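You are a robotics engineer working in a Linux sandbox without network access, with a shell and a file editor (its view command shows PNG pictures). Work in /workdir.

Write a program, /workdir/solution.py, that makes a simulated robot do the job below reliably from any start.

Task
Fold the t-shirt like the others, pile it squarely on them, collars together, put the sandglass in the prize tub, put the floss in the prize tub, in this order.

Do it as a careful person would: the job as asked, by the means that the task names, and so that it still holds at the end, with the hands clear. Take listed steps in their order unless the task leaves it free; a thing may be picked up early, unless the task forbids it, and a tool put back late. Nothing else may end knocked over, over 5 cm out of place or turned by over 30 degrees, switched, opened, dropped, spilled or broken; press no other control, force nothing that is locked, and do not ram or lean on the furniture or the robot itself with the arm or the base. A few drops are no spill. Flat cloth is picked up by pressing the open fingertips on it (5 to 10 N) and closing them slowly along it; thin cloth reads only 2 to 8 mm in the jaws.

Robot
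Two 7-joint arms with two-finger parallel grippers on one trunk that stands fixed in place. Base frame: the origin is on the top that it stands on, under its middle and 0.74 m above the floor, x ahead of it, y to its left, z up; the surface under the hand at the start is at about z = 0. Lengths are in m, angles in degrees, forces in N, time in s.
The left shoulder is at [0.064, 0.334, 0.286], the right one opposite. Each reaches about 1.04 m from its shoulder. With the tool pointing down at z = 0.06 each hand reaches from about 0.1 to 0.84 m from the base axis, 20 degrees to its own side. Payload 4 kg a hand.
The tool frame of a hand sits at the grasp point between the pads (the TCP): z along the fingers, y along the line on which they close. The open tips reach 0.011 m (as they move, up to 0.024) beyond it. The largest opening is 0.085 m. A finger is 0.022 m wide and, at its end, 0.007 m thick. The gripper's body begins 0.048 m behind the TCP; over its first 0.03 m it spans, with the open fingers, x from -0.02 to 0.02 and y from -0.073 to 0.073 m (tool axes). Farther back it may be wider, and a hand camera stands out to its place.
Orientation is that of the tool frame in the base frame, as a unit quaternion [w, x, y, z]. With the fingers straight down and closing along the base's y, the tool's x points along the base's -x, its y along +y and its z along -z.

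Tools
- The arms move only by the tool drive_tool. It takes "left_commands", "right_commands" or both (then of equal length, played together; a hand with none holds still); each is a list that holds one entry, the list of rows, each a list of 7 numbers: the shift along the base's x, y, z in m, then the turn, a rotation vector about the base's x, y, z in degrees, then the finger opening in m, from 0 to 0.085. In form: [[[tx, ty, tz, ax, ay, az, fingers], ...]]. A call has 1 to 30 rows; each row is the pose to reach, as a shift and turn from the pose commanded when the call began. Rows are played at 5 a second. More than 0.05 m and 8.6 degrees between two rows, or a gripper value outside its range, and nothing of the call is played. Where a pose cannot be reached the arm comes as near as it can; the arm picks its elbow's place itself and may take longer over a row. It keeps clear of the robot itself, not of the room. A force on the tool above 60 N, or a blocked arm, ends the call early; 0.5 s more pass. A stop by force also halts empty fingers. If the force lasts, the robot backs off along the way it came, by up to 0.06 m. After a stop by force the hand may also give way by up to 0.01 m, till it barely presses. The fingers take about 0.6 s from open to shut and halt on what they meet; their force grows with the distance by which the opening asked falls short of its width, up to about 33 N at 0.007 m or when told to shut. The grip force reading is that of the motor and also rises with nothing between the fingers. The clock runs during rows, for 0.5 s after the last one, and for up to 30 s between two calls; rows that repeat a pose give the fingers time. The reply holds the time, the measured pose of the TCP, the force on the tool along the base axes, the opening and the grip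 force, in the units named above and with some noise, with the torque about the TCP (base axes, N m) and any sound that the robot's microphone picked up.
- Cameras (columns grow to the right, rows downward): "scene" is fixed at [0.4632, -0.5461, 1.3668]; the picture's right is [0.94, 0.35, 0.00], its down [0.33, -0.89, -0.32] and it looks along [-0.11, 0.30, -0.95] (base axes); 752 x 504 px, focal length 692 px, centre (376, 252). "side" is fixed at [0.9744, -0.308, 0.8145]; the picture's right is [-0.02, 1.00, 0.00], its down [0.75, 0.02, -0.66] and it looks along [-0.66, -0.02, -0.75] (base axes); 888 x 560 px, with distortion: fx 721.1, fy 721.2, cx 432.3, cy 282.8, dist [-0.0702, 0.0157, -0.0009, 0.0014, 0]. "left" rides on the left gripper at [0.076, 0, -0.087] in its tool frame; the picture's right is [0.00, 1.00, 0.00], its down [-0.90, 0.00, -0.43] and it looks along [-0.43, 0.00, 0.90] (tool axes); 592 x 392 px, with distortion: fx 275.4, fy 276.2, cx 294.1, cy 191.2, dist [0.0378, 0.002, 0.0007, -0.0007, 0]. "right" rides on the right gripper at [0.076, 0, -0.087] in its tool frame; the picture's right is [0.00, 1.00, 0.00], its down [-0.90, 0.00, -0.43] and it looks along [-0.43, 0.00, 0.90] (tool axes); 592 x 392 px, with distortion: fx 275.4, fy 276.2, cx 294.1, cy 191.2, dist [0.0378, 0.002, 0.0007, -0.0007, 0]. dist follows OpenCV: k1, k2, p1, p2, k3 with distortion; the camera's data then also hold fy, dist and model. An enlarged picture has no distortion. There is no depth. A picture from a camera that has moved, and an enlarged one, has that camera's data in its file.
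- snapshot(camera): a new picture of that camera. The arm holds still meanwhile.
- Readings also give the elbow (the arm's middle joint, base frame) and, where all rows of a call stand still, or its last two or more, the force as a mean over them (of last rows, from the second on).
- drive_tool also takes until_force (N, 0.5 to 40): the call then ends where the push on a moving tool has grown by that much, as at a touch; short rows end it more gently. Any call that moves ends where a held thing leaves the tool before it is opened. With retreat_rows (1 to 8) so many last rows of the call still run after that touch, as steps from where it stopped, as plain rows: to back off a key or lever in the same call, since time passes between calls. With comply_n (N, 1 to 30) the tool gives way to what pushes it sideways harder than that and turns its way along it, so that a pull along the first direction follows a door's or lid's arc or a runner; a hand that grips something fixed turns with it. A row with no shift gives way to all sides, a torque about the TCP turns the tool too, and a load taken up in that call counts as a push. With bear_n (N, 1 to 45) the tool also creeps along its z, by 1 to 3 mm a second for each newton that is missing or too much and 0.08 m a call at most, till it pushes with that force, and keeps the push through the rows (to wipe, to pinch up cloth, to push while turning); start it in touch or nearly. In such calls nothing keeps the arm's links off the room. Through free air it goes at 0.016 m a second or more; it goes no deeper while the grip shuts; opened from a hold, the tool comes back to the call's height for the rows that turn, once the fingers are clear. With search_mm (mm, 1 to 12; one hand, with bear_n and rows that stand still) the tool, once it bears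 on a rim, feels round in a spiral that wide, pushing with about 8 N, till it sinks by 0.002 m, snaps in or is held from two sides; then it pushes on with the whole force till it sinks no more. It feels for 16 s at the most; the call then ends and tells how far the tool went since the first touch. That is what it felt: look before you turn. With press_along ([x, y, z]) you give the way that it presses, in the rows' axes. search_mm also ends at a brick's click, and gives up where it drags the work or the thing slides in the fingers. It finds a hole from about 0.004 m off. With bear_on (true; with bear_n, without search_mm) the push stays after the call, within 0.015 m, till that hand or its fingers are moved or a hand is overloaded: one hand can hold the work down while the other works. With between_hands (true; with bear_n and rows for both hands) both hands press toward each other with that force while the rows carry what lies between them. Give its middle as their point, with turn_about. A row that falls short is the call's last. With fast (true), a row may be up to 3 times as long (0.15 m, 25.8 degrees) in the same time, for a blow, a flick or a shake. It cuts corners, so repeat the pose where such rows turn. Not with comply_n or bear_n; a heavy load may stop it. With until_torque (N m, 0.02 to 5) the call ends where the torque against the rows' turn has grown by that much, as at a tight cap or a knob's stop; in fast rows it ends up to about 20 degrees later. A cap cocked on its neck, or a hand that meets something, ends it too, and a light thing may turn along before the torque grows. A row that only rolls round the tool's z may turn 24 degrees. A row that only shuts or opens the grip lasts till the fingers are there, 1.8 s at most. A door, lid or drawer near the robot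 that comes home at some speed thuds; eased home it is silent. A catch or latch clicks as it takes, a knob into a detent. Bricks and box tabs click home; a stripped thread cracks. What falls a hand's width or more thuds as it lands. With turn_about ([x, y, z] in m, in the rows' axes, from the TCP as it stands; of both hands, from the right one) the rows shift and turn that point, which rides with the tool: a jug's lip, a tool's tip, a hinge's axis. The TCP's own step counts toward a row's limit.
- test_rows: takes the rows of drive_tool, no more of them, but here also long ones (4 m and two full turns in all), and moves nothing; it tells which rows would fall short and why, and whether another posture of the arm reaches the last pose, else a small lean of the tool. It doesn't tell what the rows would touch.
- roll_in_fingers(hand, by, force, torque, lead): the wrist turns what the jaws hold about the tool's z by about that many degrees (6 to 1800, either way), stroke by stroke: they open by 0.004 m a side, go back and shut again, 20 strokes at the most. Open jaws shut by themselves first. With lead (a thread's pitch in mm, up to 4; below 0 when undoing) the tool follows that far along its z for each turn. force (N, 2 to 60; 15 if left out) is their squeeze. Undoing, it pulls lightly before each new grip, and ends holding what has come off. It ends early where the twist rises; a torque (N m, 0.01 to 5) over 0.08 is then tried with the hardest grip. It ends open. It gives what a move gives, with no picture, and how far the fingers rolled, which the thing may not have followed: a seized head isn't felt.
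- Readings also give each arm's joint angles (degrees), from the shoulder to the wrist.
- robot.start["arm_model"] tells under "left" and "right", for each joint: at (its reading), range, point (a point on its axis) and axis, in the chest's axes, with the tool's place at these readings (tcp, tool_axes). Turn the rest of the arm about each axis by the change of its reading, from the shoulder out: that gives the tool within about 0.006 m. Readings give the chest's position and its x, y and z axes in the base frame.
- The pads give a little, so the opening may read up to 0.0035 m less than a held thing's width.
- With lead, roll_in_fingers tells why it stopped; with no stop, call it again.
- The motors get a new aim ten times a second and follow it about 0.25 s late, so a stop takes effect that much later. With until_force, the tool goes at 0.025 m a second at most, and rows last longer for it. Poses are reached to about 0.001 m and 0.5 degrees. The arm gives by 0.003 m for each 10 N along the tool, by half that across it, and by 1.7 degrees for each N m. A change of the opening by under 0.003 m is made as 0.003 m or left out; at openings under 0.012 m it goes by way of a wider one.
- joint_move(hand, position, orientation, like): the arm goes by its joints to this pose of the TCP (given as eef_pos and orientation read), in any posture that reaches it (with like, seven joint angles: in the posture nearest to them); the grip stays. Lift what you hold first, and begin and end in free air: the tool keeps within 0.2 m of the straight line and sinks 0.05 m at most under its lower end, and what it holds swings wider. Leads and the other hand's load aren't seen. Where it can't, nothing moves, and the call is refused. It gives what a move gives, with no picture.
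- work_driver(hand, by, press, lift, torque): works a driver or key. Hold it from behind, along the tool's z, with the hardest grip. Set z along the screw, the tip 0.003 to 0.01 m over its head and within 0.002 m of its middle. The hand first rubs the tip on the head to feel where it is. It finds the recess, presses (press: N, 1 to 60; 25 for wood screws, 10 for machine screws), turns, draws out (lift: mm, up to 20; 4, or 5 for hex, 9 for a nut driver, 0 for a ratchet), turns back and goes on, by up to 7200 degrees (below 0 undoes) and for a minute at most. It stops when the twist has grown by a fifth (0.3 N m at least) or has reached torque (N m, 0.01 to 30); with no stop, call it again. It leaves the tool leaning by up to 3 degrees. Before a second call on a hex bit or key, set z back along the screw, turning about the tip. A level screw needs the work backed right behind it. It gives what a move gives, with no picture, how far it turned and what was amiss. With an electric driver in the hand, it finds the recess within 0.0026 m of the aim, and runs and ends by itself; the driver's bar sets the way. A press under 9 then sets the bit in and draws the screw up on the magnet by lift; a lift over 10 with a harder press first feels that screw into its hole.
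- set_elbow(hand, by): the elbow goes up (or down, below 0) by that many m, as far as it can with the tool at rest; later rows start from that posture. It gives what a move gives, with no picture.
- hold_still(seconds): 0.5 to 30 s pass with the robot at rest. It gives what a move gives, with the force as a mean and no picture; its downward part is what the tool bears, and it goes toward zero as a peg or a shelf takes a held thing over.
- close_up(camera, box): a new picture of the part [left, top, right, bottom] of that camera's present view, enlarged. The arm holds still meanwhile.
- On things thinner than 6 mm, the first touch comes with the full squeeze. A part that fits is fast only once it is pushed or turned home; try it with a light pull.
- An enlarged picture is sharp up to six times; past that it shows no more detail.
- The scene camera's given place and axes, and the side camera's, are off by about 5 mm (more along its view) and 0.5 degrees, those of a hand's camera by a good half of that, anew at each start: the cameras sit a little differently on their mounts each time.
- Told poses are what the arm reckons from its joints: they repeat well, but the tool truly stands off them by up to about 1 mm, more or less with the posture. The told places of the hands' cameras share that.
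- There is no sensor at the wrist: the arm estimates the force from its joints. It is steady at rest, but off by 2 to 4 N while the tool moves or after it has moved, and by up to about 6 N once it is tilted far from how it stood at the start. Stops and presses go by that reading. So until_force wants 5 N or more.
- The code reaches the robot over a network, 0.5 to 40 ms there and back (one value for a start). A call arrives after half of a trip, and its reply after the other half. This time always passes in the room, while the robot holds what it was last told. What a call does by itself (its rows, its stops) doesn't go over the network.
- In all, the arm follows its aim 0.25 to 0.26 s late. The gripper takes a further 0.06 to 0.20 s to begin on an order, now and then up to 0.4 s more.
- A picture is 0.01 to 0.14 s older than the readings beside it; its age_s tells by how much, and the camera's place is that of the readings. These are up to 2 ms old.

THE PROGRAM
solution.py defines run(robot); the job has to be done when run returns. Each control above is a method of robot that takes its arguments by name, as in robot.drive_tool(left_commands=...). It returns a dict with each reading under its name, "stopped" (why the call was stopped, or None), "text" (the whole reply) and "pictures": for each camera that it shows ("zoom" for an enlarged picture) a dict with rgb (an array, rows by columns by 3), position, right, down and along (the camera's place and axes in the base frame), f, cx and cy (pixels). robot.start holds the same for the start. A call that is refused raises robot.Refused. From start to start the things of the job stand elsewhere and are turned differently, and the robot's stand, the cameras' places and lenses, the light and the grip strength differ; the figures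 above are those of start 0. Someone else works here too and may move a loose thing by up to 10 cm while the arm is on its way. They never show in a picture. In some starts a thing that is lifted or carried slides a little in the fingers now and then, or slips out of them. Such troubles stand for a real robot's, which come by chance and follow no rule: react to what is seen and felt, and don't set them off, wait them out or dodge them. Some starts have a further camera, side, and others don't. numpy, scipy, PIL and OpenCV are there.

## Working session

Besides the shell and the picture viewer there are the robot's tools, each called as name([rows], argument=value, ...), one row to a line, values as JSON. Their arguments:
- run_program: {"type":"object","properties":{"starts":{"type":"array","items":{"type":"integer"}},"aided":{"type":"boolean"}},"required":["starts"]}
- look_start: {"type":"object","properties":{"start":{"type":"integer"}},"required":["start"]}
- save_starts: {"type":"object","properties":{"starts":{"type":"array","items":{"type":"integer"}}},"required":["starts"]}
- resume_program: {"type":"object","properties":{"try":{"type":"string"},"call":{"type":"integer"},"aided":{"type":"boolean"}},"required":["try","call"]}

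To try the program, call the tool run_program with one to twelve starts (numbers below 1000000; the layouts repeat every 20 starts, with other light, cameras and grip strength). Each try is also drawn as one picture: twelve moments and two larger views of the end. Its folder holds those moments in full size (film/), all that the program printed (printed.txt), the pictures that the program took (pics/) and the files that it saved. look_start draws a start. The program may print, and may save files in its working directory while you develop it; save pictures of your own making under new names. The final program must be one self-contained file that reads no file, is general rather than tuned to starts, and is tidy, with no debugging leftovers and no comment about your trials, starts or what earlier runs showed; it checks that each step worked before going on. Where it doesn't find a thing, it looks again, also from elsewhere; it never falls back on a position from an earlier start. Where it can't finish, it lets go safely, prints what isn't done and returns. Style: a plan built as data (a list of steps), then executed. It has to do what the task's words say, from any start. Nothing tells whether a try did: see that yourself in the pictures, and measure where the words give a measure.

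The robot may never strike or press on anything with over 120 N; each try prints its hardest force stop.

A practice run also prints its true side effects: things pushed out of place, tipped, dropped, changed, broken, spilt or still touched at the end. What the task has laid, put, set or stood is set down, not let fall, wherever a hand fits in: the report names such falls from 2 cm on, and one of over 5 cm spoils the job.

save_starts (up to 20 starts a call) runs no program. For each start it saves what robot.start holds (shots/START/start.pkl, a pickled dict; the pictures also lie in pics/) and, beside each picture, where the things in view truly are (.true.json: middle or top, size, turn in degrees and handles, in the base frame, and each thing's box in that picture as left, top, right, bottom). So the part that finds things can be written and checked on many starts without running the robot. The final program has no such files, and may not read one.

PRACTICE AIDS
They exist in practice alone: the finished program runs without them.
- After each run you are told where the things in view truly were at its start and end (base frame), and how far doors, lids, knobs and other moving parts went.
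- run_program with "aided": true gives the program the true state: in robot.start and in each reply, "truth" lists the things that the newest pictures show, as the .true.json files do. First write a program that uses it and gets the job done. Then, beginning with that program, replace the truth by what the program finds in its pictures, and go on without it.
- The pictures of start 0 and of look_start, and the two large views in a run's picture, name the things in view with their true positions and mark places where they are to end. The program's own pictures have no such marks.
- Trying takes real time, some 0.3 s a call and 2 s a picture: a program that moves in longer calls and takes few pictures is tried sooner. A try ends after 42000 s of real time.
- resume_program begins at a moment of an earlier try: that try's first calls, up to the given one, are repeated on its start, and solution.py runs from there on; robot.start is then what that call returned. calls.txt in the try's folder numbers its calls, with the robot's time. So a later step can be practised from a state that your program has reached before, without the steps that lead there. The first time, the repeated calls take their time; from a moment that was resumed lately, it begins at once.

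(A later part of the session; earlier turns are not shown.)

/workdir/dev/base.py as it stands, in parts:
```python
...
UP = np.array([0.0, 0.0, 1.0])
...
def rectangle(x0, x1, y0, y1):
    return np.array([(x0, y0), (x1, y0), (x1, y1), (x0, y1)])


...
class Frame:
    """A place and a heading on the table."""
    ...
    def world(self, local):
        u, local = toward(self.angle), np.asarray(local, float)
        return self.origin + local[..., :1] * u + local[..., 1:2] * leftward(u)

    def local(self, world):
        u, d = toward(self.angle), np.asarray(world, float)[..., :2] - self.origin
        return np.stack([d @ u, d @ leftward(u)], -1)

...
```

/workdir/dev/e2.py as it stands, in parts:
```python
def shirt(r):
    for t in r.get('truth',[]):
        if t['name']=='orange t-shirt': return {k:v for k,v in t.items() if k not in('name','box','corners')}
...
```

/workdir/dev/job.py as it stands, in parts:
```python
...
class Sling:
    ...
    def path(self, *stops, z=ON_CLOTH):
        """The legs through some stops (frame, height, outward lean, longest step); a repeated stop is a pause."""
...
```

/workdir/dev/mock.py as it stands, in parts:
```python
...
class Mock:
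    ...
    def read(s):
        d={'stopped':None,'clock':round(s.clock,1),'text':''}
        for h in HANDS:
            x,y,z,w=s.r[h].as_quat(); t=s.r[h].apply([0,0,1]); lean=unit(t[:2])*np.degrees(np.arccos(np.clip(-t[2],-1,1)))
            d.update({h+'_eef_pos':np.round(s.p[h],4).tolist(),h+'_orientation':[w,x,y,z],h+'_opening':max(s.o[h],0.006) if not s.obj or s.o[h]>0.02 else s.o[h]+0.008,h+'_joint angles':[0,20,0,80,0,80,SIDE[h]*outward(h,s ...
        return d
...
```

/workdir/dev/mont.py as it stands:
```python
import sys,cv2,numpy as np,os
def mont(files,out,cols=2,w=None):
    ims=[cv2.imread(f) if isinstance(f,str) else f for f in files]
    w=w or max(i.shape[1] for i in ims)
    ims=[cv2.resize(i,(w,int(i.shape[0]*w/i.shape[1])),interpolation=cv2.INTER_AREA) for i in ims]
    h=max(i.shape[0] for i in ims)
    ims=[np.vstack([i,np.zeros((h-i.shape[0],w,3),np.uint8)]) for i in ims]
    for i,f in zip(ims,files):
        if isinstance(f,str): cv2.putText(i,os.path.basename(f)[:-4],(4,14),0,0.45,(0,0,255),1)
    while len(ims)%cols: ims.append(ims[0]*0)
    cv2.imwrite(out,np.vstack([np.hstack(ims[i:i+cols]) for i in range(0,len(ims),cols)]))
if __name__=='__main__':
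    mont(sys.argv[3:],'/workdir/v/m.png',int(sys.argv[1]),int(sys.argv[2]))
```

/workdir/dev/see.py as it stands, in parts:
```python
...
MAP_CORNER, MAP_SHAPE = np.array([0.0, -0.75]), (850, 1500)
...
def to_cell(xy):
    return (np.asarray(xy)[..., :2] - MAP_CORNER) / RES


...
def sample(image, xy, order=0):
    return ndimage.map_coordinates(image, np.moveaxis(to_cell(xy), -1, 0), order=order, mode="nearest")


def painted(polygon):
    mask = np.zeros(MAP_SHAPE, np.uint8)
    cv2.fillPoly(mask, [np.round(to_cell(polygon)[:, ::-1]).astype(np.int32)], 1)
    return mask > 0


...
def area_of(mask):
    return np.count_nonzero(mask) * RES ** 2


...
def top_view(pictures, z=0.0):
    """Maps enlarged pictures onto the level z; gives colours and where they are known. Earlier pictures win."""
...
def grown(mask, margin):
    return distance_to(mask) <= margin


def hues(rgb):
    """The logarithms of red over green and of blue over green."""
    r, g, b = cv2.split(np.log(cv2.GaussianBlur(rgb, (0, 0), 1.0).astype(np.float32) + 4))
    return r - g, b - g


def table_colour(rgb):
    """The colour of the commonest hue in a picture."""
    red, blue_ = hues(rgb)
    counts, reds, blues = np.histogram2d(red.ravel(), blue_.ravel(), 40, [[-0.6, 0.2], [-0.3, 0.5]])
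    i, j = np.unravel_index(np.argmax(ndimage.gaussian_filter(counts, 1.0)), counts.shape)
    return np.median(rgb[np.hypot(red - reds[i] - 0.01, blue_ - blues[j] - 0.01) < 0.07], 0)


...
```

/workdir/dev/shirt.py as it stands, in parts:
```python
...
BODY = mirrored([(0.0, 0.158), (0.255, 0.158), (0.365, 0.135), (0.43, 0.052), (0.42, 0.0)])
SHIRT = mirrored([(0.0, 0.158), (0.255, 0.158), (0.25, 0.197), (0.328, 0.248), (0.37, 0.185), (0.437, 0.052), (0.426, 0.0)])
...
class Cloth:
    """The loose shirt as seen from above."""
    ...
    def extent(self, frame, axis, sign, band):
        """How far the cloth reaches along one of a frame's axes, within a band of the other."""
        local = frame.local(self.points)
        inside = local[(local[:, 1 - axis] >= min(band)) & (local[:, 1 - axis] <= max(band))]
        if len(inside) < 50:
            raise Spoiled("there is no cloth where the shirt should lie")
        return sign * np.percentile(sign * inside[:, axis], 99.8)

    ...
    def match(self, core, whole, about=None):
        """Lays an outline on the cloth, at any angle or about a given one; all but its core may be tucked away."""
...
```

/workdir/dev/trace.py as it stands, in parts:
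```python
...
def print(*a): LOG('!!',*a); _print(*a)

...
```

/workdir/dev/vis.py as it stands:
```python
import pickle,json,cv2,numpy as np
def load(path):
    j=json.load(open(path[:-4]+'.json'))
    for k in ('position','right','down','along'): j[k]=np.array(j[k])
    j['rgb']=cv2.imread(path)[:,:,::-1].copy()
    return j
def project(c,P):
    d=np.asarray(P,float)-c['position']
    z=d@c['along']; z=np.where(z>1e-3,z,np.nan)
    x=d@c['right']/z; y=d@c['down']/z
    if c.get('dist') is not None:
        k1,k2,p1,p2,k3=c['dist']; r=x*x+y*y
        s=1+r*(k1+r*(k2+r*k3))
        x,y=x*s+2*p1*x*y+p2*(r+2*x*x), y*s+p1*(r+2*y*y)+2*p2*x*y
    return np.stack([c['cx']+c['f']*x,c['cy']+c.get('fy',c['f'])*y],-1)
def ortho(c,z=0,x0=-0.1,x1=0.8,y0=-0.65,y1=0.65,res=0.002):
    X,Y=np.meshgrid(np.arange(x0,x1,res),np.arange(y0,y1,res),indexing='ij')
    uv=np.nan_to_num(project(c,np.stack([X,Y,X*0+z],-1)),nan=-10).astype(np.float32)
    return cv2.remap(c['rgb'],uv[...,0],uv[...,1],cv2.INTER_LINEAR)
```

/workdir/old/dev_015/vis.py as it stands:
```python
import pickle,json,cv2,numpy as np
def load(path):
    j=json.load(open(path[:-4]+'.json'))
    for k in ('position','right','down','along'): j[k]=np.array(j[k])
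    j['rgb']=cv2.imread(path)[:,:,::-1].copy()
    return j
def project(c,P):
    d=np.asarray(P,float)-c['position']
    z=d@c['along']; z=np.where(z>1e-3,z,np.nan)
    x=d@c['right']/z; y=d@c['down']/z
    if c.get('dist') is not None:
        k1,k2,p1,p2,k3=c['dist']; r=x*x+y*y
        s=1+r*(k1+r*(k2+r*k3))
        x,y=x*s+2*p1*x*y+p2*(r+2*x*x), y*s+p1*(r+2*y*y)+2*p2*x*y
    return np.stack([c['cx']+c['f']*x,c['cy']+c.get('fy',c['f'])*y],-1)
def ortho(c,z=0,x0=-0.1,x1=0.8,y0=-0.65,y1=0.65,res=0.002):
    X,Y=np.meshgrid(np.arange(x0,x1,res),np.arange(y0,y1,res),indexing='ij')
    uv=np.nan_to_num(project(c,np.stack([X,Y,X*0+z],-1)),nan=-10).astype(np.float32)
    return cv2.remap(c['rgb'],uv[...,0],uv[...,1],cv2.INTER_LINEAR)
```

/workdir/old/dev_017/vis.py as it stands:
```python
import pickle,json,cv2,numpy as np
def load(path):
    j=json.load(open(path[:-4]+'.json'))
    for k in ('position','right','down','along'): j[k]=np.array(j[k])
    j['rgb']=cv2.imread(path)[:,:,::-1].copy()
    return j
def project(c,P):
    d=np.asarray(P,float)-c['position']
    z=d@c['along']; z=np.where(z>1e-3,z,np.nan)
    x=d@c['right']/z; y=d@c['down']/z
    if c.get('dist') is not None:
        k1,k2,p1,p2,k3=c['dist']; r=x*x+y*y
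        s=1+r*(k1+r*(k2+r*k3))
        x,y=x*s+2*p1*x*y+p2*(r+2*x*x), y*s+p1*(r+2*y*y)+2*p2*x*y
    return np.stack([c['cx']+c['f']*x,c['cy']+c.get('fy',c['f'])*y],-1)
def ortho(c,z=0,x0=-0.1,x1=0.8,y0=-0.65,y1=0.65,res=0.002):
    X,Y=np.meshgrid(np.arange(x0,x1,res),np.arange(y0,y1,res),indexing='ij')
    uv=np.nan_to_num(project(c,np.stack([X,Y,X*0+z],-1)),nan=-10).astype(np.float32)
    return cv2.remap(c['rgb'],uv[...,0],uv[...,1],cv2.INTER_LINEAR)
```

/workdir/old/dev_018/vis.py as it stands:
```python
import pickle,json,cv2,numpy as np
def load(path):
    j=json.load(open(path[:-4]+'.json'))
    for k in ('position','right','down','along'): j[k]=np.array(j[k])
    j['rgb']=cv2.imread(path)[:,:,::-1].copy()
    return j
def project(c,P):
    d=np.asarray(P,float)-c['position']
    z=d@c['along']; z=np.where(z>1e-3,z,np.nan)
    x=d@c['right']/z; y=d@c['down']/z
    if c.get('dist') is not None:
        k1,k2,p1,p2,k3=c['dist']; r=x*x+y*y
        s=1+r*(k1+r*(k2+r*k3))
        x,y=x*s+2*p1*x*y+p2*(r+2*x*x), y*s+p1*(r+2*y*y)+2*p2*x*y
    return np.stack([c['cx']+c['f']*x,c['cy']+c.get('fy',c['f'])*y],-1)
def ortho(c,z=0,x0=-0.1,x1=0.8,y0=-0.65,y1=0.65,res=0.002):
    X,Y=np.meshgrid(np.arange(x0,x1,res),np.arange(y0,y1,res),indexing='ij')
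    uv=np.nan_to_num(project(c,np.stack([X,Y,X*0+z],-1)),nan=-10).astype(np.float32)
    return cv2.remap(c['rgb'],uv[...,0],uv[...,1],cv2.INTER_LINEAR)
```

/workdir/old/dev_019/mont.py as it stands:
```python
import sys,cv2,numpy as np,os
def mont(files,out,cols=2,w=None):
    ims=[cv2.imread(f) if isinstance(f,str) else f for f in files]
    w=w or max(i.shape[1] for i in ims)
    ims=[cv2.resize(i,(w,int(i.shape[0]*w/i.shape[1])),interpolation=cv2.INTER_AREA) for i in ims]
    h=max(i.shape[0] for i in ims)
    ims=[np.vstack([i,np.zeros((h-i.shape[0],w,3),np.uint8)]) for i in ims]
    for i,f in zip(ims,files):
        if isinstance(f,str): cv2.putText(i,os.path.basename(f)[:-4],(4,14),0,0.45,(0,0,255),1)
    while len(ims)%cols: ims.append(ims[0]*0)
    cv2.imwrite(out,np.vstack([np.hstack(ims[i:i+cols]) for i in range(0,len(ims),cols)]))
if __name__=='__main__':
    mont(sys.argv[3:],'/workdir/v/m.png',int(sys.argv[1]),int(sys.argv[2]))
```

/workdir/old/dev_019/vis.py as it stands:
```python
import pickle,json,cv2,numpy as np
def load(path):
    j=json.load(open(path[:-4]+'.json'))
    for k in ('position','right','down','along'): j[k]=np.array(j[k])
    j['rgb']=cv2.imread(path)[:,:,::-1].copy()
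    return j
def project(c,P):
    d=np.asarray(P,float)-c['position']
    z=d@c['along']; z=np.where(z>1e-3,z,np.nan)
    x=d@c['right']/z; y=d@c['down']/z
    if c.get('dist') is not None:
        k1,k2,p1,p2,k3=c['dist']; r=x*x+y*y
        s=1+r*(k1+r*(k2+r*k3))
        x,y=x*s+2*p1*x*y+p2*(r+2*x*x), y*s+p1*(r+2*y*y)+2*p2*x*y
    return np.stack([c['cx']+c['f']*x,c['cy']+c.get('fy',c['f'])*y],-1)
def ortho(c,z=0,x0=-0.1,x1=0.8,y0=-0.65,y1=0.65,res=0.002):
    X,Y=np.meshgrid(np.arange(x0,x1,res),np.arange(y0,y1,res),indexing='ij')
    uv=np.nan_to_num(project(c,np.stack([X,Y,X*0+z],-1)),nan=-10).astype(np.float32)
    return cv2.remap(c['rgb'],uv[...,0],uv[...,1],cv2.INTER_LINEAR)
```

View /workdir/runs/020_start137/film.png

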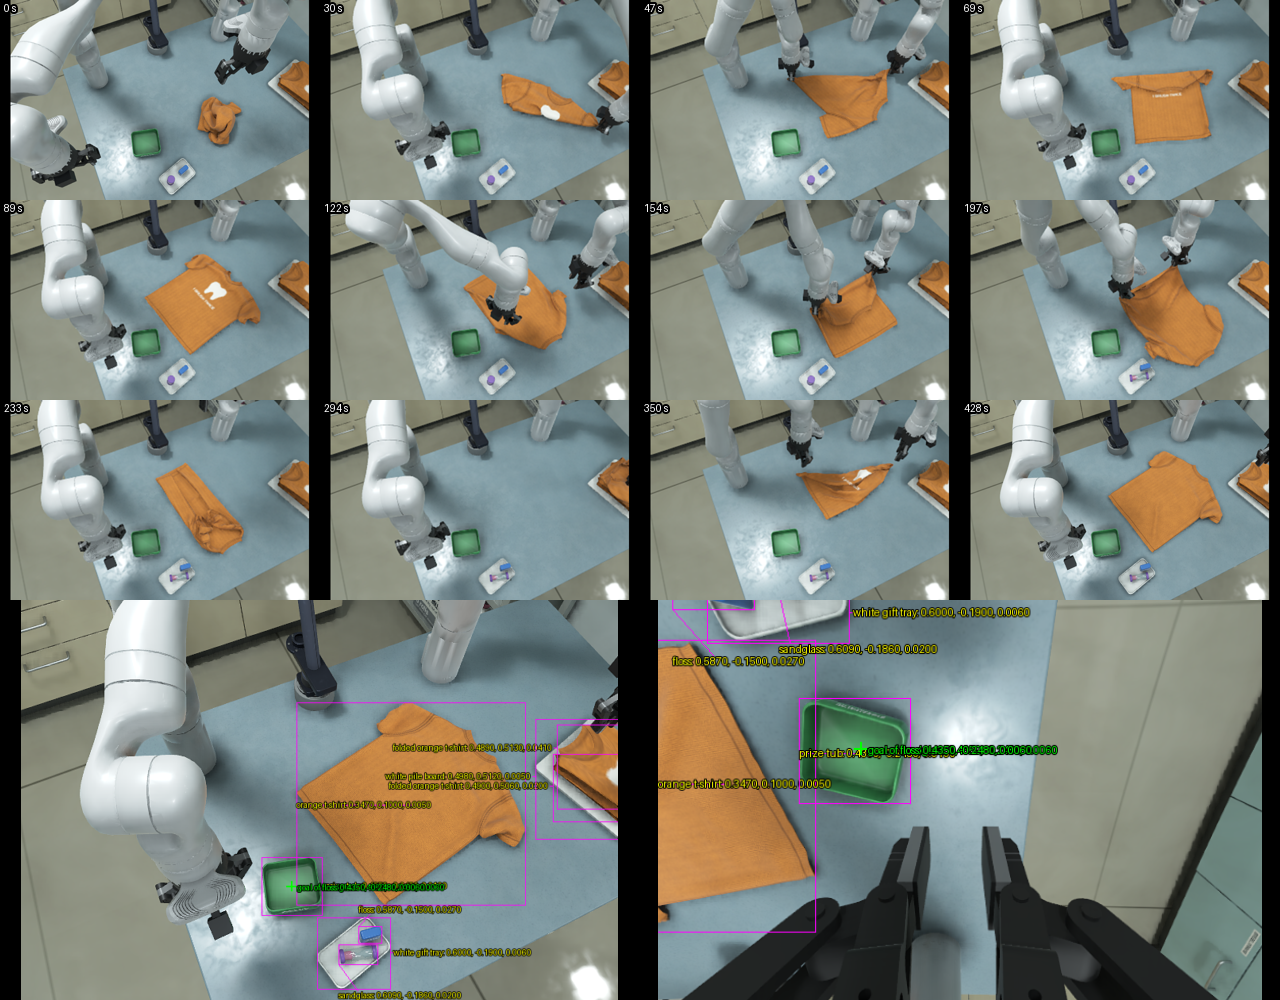

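```bash
cd /workdir; cat dev/ov.py dev/bul.py dev/states.py; ls -d runs/01[5-9]* runs/020* | wc -l; for r in 015 016 017 018 019 020; do echo $r $(ls runs/${r}_*/pics/*zoom.png 2>/dev/null | wc -l) $(grep -h "laying" runs/${r}_*/log.txt | head -1); done
```

```text
import sys; sys.path.insert(0,'/workdir/dev')
from vis import *
from mont import mont
def ov(f,x0=0.1,x1=0.75,y0=-0.35,y1=0.35,z=0.004,res=0.001):
    c=load(f)
    o=ortho(c,z,x0,x1,y0,y1,res)[:,:,::-1].copy()
    g=o.copy()
    for x in np.arange(np.ceil(x0*10)/10,x1,0.1): r=int(round((x-x0)/res)); cv2.line(g,(0,r),(2000,r),(255,255,255),1); cv2.putText(o,'%.1f'%x,(0,r+12),0,0.4,(0,0,255))
    for y in np.arange(np.ceil(y0*10)/10,y1,0.1): r=int(round((y-y0)/res)); cv2.line(g,(r,0),(r,2000),(255,255,255),1); cv2.putText(o,'%.1f'%y,(r,o.shape[0]-6),0,0.4,(0,0,255))
    o=cv2.addWeighted(o,0.7,g,0.3,0)
    cv2.putText(o,f.replace('runs/','').replace('pics/','')[:-4],(40,14),0,0.45,(0,0,255))
    return o
if __name__=='__main__':
    box=[float(v) for v in sys.argv[3].split(',')]
    mont([ov(f,*box) for f in sys.argv[4:]],'/workdir/v/m.png',int(sys.argv[1]),int(sys.argv[2]))
import sys,glob,re; sys.path.insert(0,'/workdir'); sys.path.insert(0,'/workdir/dev')
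import os; os.makedirs('/tmp/900_start0',exist_ok=True)
ds=[os.path.abspath(d) for d in sys.argv[1:]]; os.chdir('/tmp/900_start0')
from ov import load
from solution import *
def W(c,F):
    e={s:np.array([s*c.extent(F,1,s,(a-.005,a+.005)) for a in np.arange(0.03,0.39,0.03)]) for s in (1,-1)}
    return '\n   L'+str((e[1]*1000).round().astype(int).tolist())+' R'+str((e[-1]*1000).round().astype(int).tolist())+' W'+str(((e[1]+e[-1])*1000).round().astype(int).tolist())
for d in ds:
    fs=sorted(glob.glob(d+'/pics/*zoom.png')); L=open(d+'/log.txt').read().split('\n'); st=None; out=[]
    for l in L:
        if l.startswith('>> '): st=l.split()[1] if l.split()[1] in('fold_side','tuck_in','fold_half','pile_up','survey') else st
        if l.startswith('  pic'): n=int(l.split()[1])
        if l.startswith('  <match') and st in('tuck_in',):
            x,y,a=map(float,re.findall(r'-?[\d.]+',l)[:3]); F=Frame(np.array([x,y]),a)
            p=load(fs[n-1]); p['rgb']=np.clip(p['rgb']*(110/table_colour(p['rgb'])),0,255).astype(np.uint8)
            rgb,seen=top_view([p],0.01); c=Cloth(max(blobs(orange(rgb)&seen,0.01),key=lambda m:area_of(m&painted(F.world(BODY)))))
            out.append(f'{st[:6]} n{c.neck(F):+.3f}'+('' if st=='fold_side' else ' b'+str(np.round(c.bulge(F),3).tolist())+' '+W(c,F)))
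    print(d[-3:],' | '.join(out))
# builds the cloth states of runs into states/RUN_START_PIC_PREVIOUSACT.npz
import sys,glob,os,re,json; sys.path.insert(0,'/workdir/dev')
import numpy as np, cv2
exec(open('/workdir/dev/base.py').read()+open('/workdir/dev/see.py').read()+open('/workdir/dev/shirt.py').read())
from vis import load
os.makedirs('/workdir/states',exist_ok=True)
for d in sys.argv[1:]:
    fs=sorted(glob.glob(d+'/pics/*zoom.png')); gain={}; run=[]; act='start'; pile=None; z=0.005; tried=None
    for l in open(d+'/log.txt'):
        if l.startswith('  pic'):
            n,h=int(l.split()[1]),l.split()[2]; c=load(fs[n-1])
            if h not in gain: gain[h]=110/table_colour(c['rgb'])
            c['rgb']=np.clip(c['rgb']*gain[h],0,255).astype(np.uint8); run.append((n,c))
        elif l.startswith('  pile'):
            v=[float(x) for x in re.findall(r'-?\d+\.\d+',l)]; pile=Pile(Frame(np.array(v[:2]),v[2]),*v[3:6]); run=[]
        elif l.startswith('  <survey'): run=[]; act='survey'; z=0.005
        elif l.startswith('>> try'): act=l.split()[2]; run=[]
        elif l.startswith('>> fold_side [-1'): act='ready'; run=[]
        elif l.startswith('>> fold_side [1'): act='side'; run=[]
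        elif l.startswith('>> fold_half'): act='strip'; run=[]; z=0.01
        elif l.startswith('>> pile_up'): act='packet'; run=[]; z=0.015
        elif l.startswith('>> check_pile'): act='piled'; run=[]
        if run and (l.startswith('  <match') or act=='piled'):
            rgb,seen=top_view([c for _,c in run],pile.top+0.012 if act=='piled' else z)
            b=blobs(orange(rgb)&seen&(pile.zone(0.15) if act=='piled' else ~pile.zone(0.01)),0.01)
            if b: np.savez_compressed('/workdir/states/%s_%s_%03d_%s.npz'%(d.split('/')[-1][:3],d.split('start')[-1],run[-1][0],act),blob=b[0],rgb=rgb[::2,::2],pile=np.r_[pile.frame.origin,pile.frame.angle,pile.length,pile.width,pile.top])
            run=[]
            if act=='piled': act='after'
57
015 0
016 0
017 0 laying [ 0.503 -0.073] 134 -> [ 0.605 -0.105] 150 {'right': ([0.0, 0.0], 0)}
018 0 laying [0.362 0.021] -61 -> [0.575 0.18 ] -130 {'left': ([0.0, 0.0], 180)}
019 209 laying [0.367 0.022] -62 -> [0.575 0.18 ] -130 0.0 {'left': ([0.0, 0.0], 180)}
020 334 laying [0.358 0.018] -60 -> [0.56 0.18] -130 0.0 0.4 {'left': ([0.0, 0.0], 180)}
```

```bash
cd /workdir; ls states | wc -l; ls states | cut -c1-3 | uniq -c; python3 dev/states.py runs/019_start* runs/020_start* 2>&1 | tail -3;  ls states | cut -c1-3 | uniq -c; ls states | grep ^020_137
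```

```text
377
    167 015
    210 017
    167 015
    210 017
    156 019
    164 020
020_137_004_survey.npz
020_137_005_tip.npz
020_137_006_ends.npz
020_137_007_sleeves.npz
020_137_008_hem.npz
020_137_009_hem.npz
020_137_010_sleeves.npz
020_137_011_sleeves.npz
020_137_012_hem.npz
020_137_013_hem.npz
020_137_014_ready.npz
020_137_015_side.npz
020_137_016_side.npz
020_137_017_strip.npz
020_137_019_packet.npz
020_137_020_piled.npz
020_137_025_survey.npz
020_137_026_tip.npz
020_137_027_ends.npz
020_137_028_trailing.npz
020_137_029_sleeves.npz
020_137_030_sleeves.npz
```

```bash
cd /workdir; cat > dev/faces.py <<'E'
# collects the states from which a hem lay was made, in the hem's frame, with the face known from the outcome
import sys,glob,os,re,pickle; sys.path.insert(0,'/workdir/dev')
import numpy as np, cv2
exec(open('/workdir/dev/base.py').read()+open('/workdir/dev/see.py').read()+open('/workdir/dev/shirt.py').read())
out=[]
for d in sorted(glob.glob('runs/015_start*')+glob.glob('runs/017_start*')+glob.glob('runs/019_start*')+glob.glob('runs/02*_start*')):
    run,st=d.split('/')[-1][:3],d.split('start')[-1]
    files=sorted(glob.glob(f'states/{run}_{st}_*.npz'))
    if not files: continue
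    n=0; lays={}; act=None
    for l in open(d+'/log.txt'):
        if l.startswith('  pic'): n=int(l.split()[1])
        elif l.startswith('>> try'): act=l.split()[2]
        elif l.startswith('>> lay_by_hem'):
            hem=[float(v) for v in re.findall(r'-?[\d.]+',l)[:3]]
        elif l.startswith('  laying') and act=='hem':
            v=[float(x) for x in re.findall(r'-?[\d.]+',l.split('{')[0])]; lays[n]=(hem,v,'PEEL' in l)
    for f,g in zip(files,files[1:]):
        k=int(f.split('_')[2])
        if not g.endswith('hem.npz') or k not in lays: continue
        hem,v,peel=lays[k]; A,B=np.load(f),np.load(g); a,b=Cloth(A['blob']),Cloth(B['blob'])
        flip=Frame(np.array(v[:2]),v[2]).local(a.centre)[0]<0
        m=b.match(BODY,SHIRT,v[5]); up=area_of(b.print)>0.0005
        out.append(dict(f=f,g=g,hem=Frame(np.array(hem[:2]),hem[2]),flip=bool(flip),peel=peel,up=bool(up^flip),after=m,final=abs(v[5])<50,start=v[2],end=v[5]))
pickle.dump([{k:((v.origin,v.angle) if isinstance(v,Frame) else (v.frame.origin,v.frame.angle,v.cover,v.stray) if isinstance(v,Match) else v) for k,v in o.items()} for o in out],open('faces.pkl','wb'))
print(len(out))
E
time python3 dev/faces.py
cat > dev/faces2.py <<'E'
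import sys,pickle; sys.path.insert(0,'/workdir/dev')
import numpy as np, cv2
from mont import mont
exec(open('/workdir/dev/base.py').read()+open('/workdir/dev/see.py').read()+open('/workdir/dev/shirt.py').read())
def norm_view(f,F):
    rgb=np.load(f)['rgb']; a,b=np.meshgrid(np.arange(0.46,-0.03,-0.002),np.arange(0.28,-0.28,-0.002),indexing='ij')
    c=(to_cell(F.world(np.stack([a,b],-1)))/2).astype(np.float32)
    return cv2.remap(rgb,c[...,1],c[...,0],cv2.INTER_LINEAR)[:,:,::-1].copy()
D=pickle.load(open('faces.pkl','rb'))
if __name__=='__main__':
    ims=[]
    for o in sorted(D,key=lambda o:o['up']):
        if o['f'].endswith('hem.npz'): continue
        im=norm_view(o['f'],Frame(*o['hem'])); cv2.putText(im,o['f'][8:-4][:14]+(' UP' if o['up'] else ' dn'),(3,14),0,0.5,(0,0,255),1); ims.append(im)
    print(len(ims)); mont(ims,'v/m.png',9,230)
E
python3 dev/faces2.py
```

```text
99
65
real	0m15.008s
user	0m14.919s
sys	0m0.395s
```

View /workdir/v/m.png

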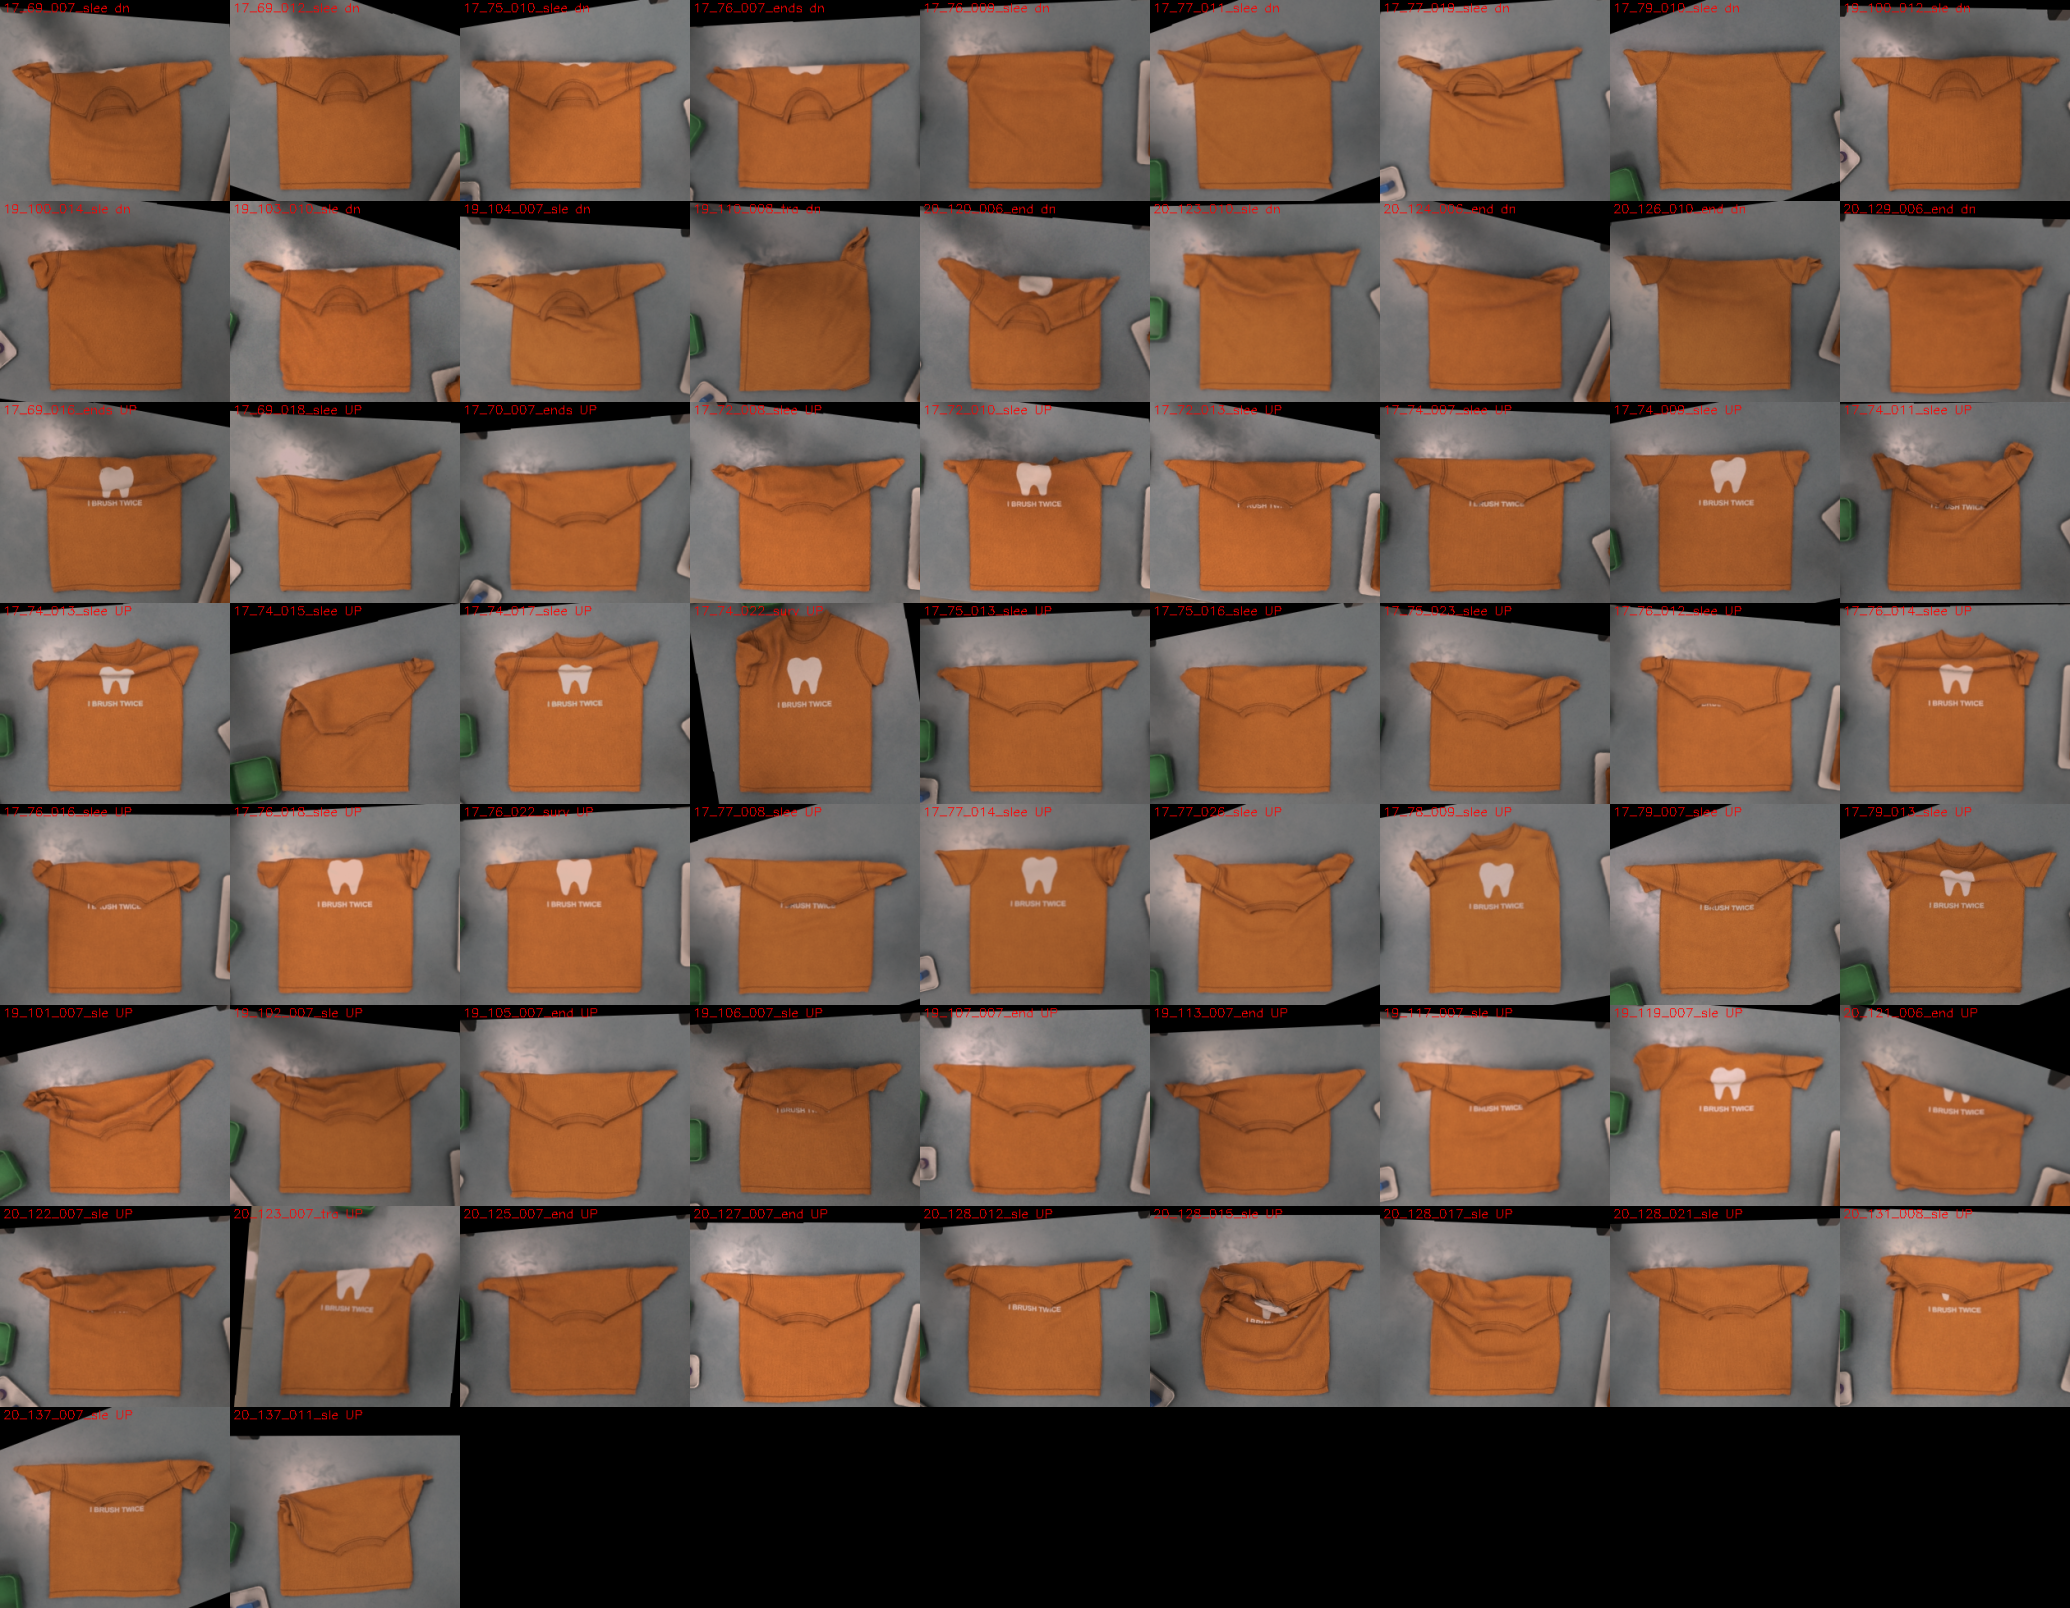

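```bash
cd /workdir; cat > dev/faces3.py <<'E'
import sys; sys.path.insert(0,'/workdir/dev')
from faces2 import *
for o in sorted(D,key=lambda o:o['up']):
    if o['f'].endswith('hem.npz'): continue
    A=np.load(o['f']); rgb=cv2.resize(A['rgb'],MAP_SHAPE[::-1],interpolation=cv2.INTER_LINEAR); c=Cloth(A['blob']); F=Frame(*o['hem'])
    red,bl=hues(rgb); inner=c.outside<-0.006
    warm=red-bl; base=np.median(warm[inner]); white=(warm<0.72*base)&inner
    g=np.log(cv2.GaussianBlur(rgb[...,0],(0,0),0.8).astype(np.float32)+4)
    seam=cv2.morphologyEx(g,cv2.MORPH_BLACKHAT,np.ones((9,9),np.uint8))*inner*~grown(white,0.008)
    text=area_of(white&painted(F.world(rectangle(0.18,0.215,-0.075,0.075))))
    tooth=area_of(white&painted(F.world(rectangle(0.225,0.33,-0.075,0.075))))
    a=np.arange(0.1,0.32,0.002); b=np.arange(-0.08,0.081,0.002)
    S=sample(seam,F.world(np.stack(np.meshgrid(a,b,indexing='ij'),-1)))
    prof=ndimage.uniform_filter(S,(5,20)).max(1)-np.median(S[S>0])
    print(o['f'][8:-4][:14].ljust(14),'UP' if o['up'] else 'dn','%4d %4d'%(text*1e6,tooth*1e6),'fold %.3f'%c.extent(F,0,1,(-0.02,0.02)),' '.join('%2d'%max(0,v*100) if v>0.02 else ' .' for v in prof[::5]))
E
python3 dev/faces3.py
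```

```text
17_69_007_slee dn    0    0 fold 0.288  .  .  .  .  .  .  .  5  5  6  7  .  .  3  3  .  .  .  .  .  .  .
17_69_012_slee dn    0    0 fold 0.321  .  .  .  .  .  .  .  .  .  .  .  4 11 13  2  .  .  2  3  .  .  .
17_75_010_slee dn    0    0 fold 0.303  .  .  .  .  .  .  .  .  .  .  6  5  3  3  3  .  3  .  .  .  .  .
17_76_007_ends dn    0    0 fold 0.283  .  .  .  .  .  .  4 10 13  5  .  2  3  2  2  .  .  .  .  .  .  .
17_76_009_slee dn    0    0 fold 0.333  .  .  .  .  .  .  .  .  .  .  .  .  .  .  .  .  .  .  .  .  .  .
17_77_011_slee dn    0    0 fold 0.370  .  .  .  .  .  .  .  .  .  .  .  .  .  .  .  .  . 11  7  .  .  4
17_77_019_slee dn    0    0 fold 0.312  .  .  .  .  .  .  2  2  2  3  .  .  . 16 11  5 12  4  6  .  .  .
17_79_010_slee dn    0    0 fold 0.327  .  .  .  .  .  .  .  .  .  .  .  .  .  .  .  .  .  .  .  .  .  .
19_100_012_sle dn    0    0 fold 0.318  .  .  .  .  .  .  .  .  .  .  .  .  2  7  4  .  .  2  2  2  .  .
19_100_014_sle dn    0    0 fold 0.348  .  .  .  .  .  .  .  .  .  .  .  .  .  .  .  .  .  .  .  .  .  .
19_103_010_sle dn    0    0 fold 0.290  .  .  .  .  .  .  .  .  .  5  6  2  2  2  .  2  .  .  .  .  .  .
19_104_007_sle dn    0    0 fold 0.291  .  .  .  .  .  2  4  7  5  6  7  2  3  .  2  .  .  .  .  .  .  .
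19_110_008_tra dn    0    0 fold 0.309  .  .  .  .  .  .  .  .  .  .  .  .  .  .  .  .  .  .  .  .  .  .
20_120_006_end dn    0    0 fold 0.239  .  .  .  .  3  6  8  3  3  2  .  2  .  .  4  6  .  .  .  .  .  .
20_123_010_sle dn    0    0 fold 0.324  .  .  .  .  .  .  .  .  .  .  .  .  .  2  .  .  .  .  .  .  .  .
20_124_006_end dn    0    0 fold 0.282  .  .  .  .  .  .  .  .  .  .  .  .  .  .  .  .  .  .  .  .  .  .
20_126_010_end dn    0    0 fold 0.314  .  .  .  .  .  .  .  .  .  .  .  .  .  .  .  .  .  .  .  .  .  .
20_129_006_end dn    0    0 fold 0.295  .  .  .  .  .  .  .  .  .  .  .  .  .  .  .  .  .  .  .  .  .  .
17_69_016_ends UP 1039 5356 fold 0.325  .  .  .  .  .  .  .  .  .  .  .  .  .  6  .  .  2  .  .  .  .  .
17_69_018_slee UP    0    0 fold 0.272  .  .  .  .  .  . 12  9  4  2  .  .  .  .  .  .  .  .  .  .  .  .
17_70_007_ends UP    0    0 fold 0.293  .  .  .  .  .  .  4  5  3  .  .  .  .  .  .  .  .  .  .  .  .  .
17_72_008_slee UP    0    0 fold 0.303  .  .  .  .  .  .  .  .  .  .  7  3  .  .  .  .  .  .  3  2  .  .
17_72_010_slee UP 1316    0 fold 0.256  .  .  .  .  .  .  .  .  .  .  .  .  .  .  .  .  .  .  .  .  .  .
17_72_013_slee UP  734    0 fold 0.314  .  .  .  .  .  .  .  .  .  .  .  .  3  2  .  .  .  .  .  .  .  .
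17_74_007_slee UP 1277    0 fold 0.321  .  .  .  .  .  .  .  .  .  .  .  .  6  4  3  .  .  .  .  .  .  .
17_74_009_slee UP 1008 5804 fold 0.332  .  .  .  .  .  .  .  .  .  .  .  .  .  .  .  .  .  .  .  .  .  .
17_74_011_slee UP 1228    0 fold 0.313  .  .  .  .  .  .  .  2  3  2  .  5  3  .  .  5  .  .  .  4  2  .
17_74_013_slee UP  922 3988 fold 0.353  .  .  .  .  .  .  .  .  .  .  .  .  .  .  .  .  .  .  6 11  .  2
17_74_015_slee UP    0    0 fold 0.292  .  .  .  .  9  3  .  .  .  .  .  .  .  .  .  .  .  .  .  .  .  .
17_74_017_slee UP  932 4530 fold 0.376  .  .  .  .  .  .  .  .  .  .  .  .  .  .  .  .  .  .  .  5  5  .
17_74_022_surv UP 1093 6037 fold 0.428  .  .  .  .  .  .  .  .  .  .  .  .  .  .  .  .  .  .  2  2  3  2
17_75_013_slee UP    0    0 fold 0.309  .  .  .  .  .  .  .  .  .  5 11  5  2  .  .  .  .  .  .  .  .  .
17_75_016_slee UP    0    0 fold 0.305  .  .  .  .  .  .  .  .  .  5  9  2  .  .  .  .  .  .  .  .  .  .
17_75_023_slee UP    0    0 fold 0.297  .  .  .  .  .  .  9  9  5  2  .  .  .  .  .  2  .  .  .  .  .  .
17_76_012_slee UP  314    0 fold 0.315  .  .  .  .  .  .  .  .  .  .  9  .  2  2  .  .  .  .  .  .  .  .
17_76_014_slee UP  834 4455 fold 0.380  .  .  .  .  .  .  .  .  .  .  .  .  .  .  .  .  .  .  .  .  5  .
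17_76_016_slee UP 1276    0 fold 0.314  .  .  .  .  .  .  .  .  .  .  .  .  4  .  .  .  .  .  .  .  .  .
17_76_018_slee UP  917    0 fold 0.328  .  .  .  .  .  .  .  .  .  .  .  .  .  .  .  .  .  .  .  .  .  .
17_76_022_surv UP  835    2 fold 0.268  .  .  .  .  .  .  .  .  .  .  .  .  .  .  .  .  .  .  .  .  .  .
17_77_008_slee UP 1158    0 fold 0.321  .  .  .  .  .  .  .  .  .  .  .  .  .  3  .  .  .  .  .  .  .  .
17_77_014_slee UP  683 6241 fold 0.350  .  .  .  .  .  .  .  .  .  .  .  .  .  .  .  .  .  .  .  .  .  .
17_77_026_slee UP    0    0 fold 0.314  .  .  .  .  .  .  .  .  .  .  7  5  3  5  .  .  .  .  .  .  .  .
17_78_009_slee UP 1468 5763 fold 0.390  .  .  .  .  .  .  .  .  .  .  .  .  .  .  .  .  .  .  .  .  .  .
17_79_007_slee UP 1557    0 fold 0.319  .  .  .  .  .  .  .  .  .  .  .  .  2  2  3  .  .  .  .  .  .  .
17_79_013_slee UP 1140 3789 fold 0.359  .  .  .  .  .  .  .  .  .  .  .  .  .  .  .  .  .  4  .  6  .  4
19_101_007_sle UP    0    0 fold 0.278  .  .  .  .  4  4  2  2  5  4  2  .  5  .  .  .  .  .  .  .  .  .
19_102_007_sle UP    0    0 fold 0.291  .  .  .  .  .  .  .  .  3  2  .  .  .  .  .  .  5  5  .  .  .  .
19_105_007_end UP    0    0 fold 0.294  .  .  .  .  .  .  3 10  4  2  .  .  .  .  .  .  .  .  .  .  .  .
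19_106_007_sle UP  914    0 fold 0.306  .  .  .  .  .  .  .  .  .  .  .  5  5  .  .  .  .  .  .  .  .  .
19_107_007_end UP   36    0 fold 0.309  .  .  .  .  .  .  .  .  .  7 11  2  .  .  .  .  .  .  .  .  .  .
19_113_007_end UP    0    0 fold 0.290  .  .  .  .  .  5 11  2  .  .  .  .  .  .  .  4  .  .  .  .  .  .
19_117_007_sle UP 1751    0 fold 0.306  .  .  .  .  .  .  .  .  .  .  .  .  . 11  .  .  .  .  .  .  .  .
19_119_007_sle UP 1916 5236 fold 0.354  .  .  .  .  .  .  .  .  .  .  .  .  .  .  .  .  .  .  6  .  .  .
20_121_006_end UP 1963    0 fold 0.247  .  .  .  .  .  .  .  .  .  .  .  .  .  .  .  .  .  .  .  .  .  .
20_122_007_sle UP   73    0 fold 0.300  .  .  .  .  .  .  .  .  .  .  2  4  2  .  .  .  .  .  .  .  .  .
20_123_007_tra UP 1591    0 fold 0.261  .  .  .  .  .  .  .  .  .  .  .  .  .  5  3  4  3  .  .  .  .  .
20_125_007_end UP    0    0 fold 0.301  .  .  .  .  .  .  .  .  7  7  .  .  .  .  .  .  .  .  .  .  .  .
20_127_007_end UP    0    0 fold 0.290  .  .  .  .  .  .  .  7 13  2  2  .  .  .  .  .  .  .  .  .  .  .
20_128_012_sle UP 1354    0 fold 0.313  .  .  .  .  .  .  .  .  .  .  .  .  . 13  3  .  .  .  .  .  .  .
20_128_015_sle UP 1699  359 fold 0.324  4  4  .  3  2  .  .  . 11  3  3 39  4  3  5  7  3  2  .  2  3  .
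20_128_017_sle UP    0    0 fold 0.280  2  .  .  .  .  4  6  6  .  .  4  3  .  .  .  .  2  2  .  .  .  .
20_128_021_sle UP    0    0 fold 0.310  .  .  .  .  .  .  .  .  .  4  9  3  .  .  .  .  .  .  .  .  .  .
20_131_008_sle UP 1735  326 fold 0.332  .  .  .  .  .  .  .  .  .  .  .  .  . 10 10 12  .  .  .  .  .  .
20_137_007_sle UP 1478    0 fold 0.323  .  .  .  .  .  .  .  .  .  .  .  .  .  6  3  2  .  .  .  .  .  .
20_137_011_sle UP    0    0 fold 0.276  3  6  .  .  2  .  .  .  .  .  .  3  .  .  .  .  .  .  .  .  .  .
```

```bash
cd /workdir; cat > dev/faces4.py <<'E'
import sys,glob; sys.path.insert(0,'/workdir/dev')
from faces2 import *
from vis import load
def full(f):
    run,st,n=f[7:].split('_')[:3]
    fs=sorted(glob.glob(f'runs/{run}_start{st}/pics/*zoom.png'))
    if not fs: return cv2.resize(np.load(f)['rgb'],MAP_SHAPE[::-1],interpolation=cv2.INTER_CUBIC)
    p=load(fs[int(n)-1]); p['rgb']=np.clip(p['rgb']*(110/table_colour(p['rgb'])),0,255).astype(np.uint8)
    return top_view([p],0.005)[0]
if __name__=='__main__':
  ims=[]
  for o in sorted(D,key=lambda o:o['up']):
    if o['f'].endswith('hem.npz') or not any(k in o['f'] for k in ('100_012','103_010','104_007','120_006','101_007','102_007','122_007','128_017')): continue
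    rgb=full(o['f']); F=Frame(*o['hem'])
    g=np.log(cv2.GaussianBlur(rgb[...,0],(0,0),0.8).astype(np.float32)+4)
    seam=cv2.morphologyEx(g,cv2.MORPH_BLACKHAT,np.ones((7,7),np.uint8))
    a,b=np.meshgrid(np.arange(0.33,0.1,-0.0005),np.arange(0.12,-0.12,-0.0005),indexing='ij')
    c=(to_cell(F.world(np.stack([a,b],-1)))).astype(np.float32)
    ims.append(np.vstack([cv2.remap(rgb,c[...,1],c[...,0],1)[:,:,::-1],cv2.cvtColor(cv2.remap(np.clip(seam*1000,0,255).astype(np.uint8),c[...,1],c[...,0],1),cv2.COLOR_GRAY2BGR)]))
  mont(ims,'v/m.png',8,240)
E
python3 dev/faces4.py
```

```text
(no output)
```

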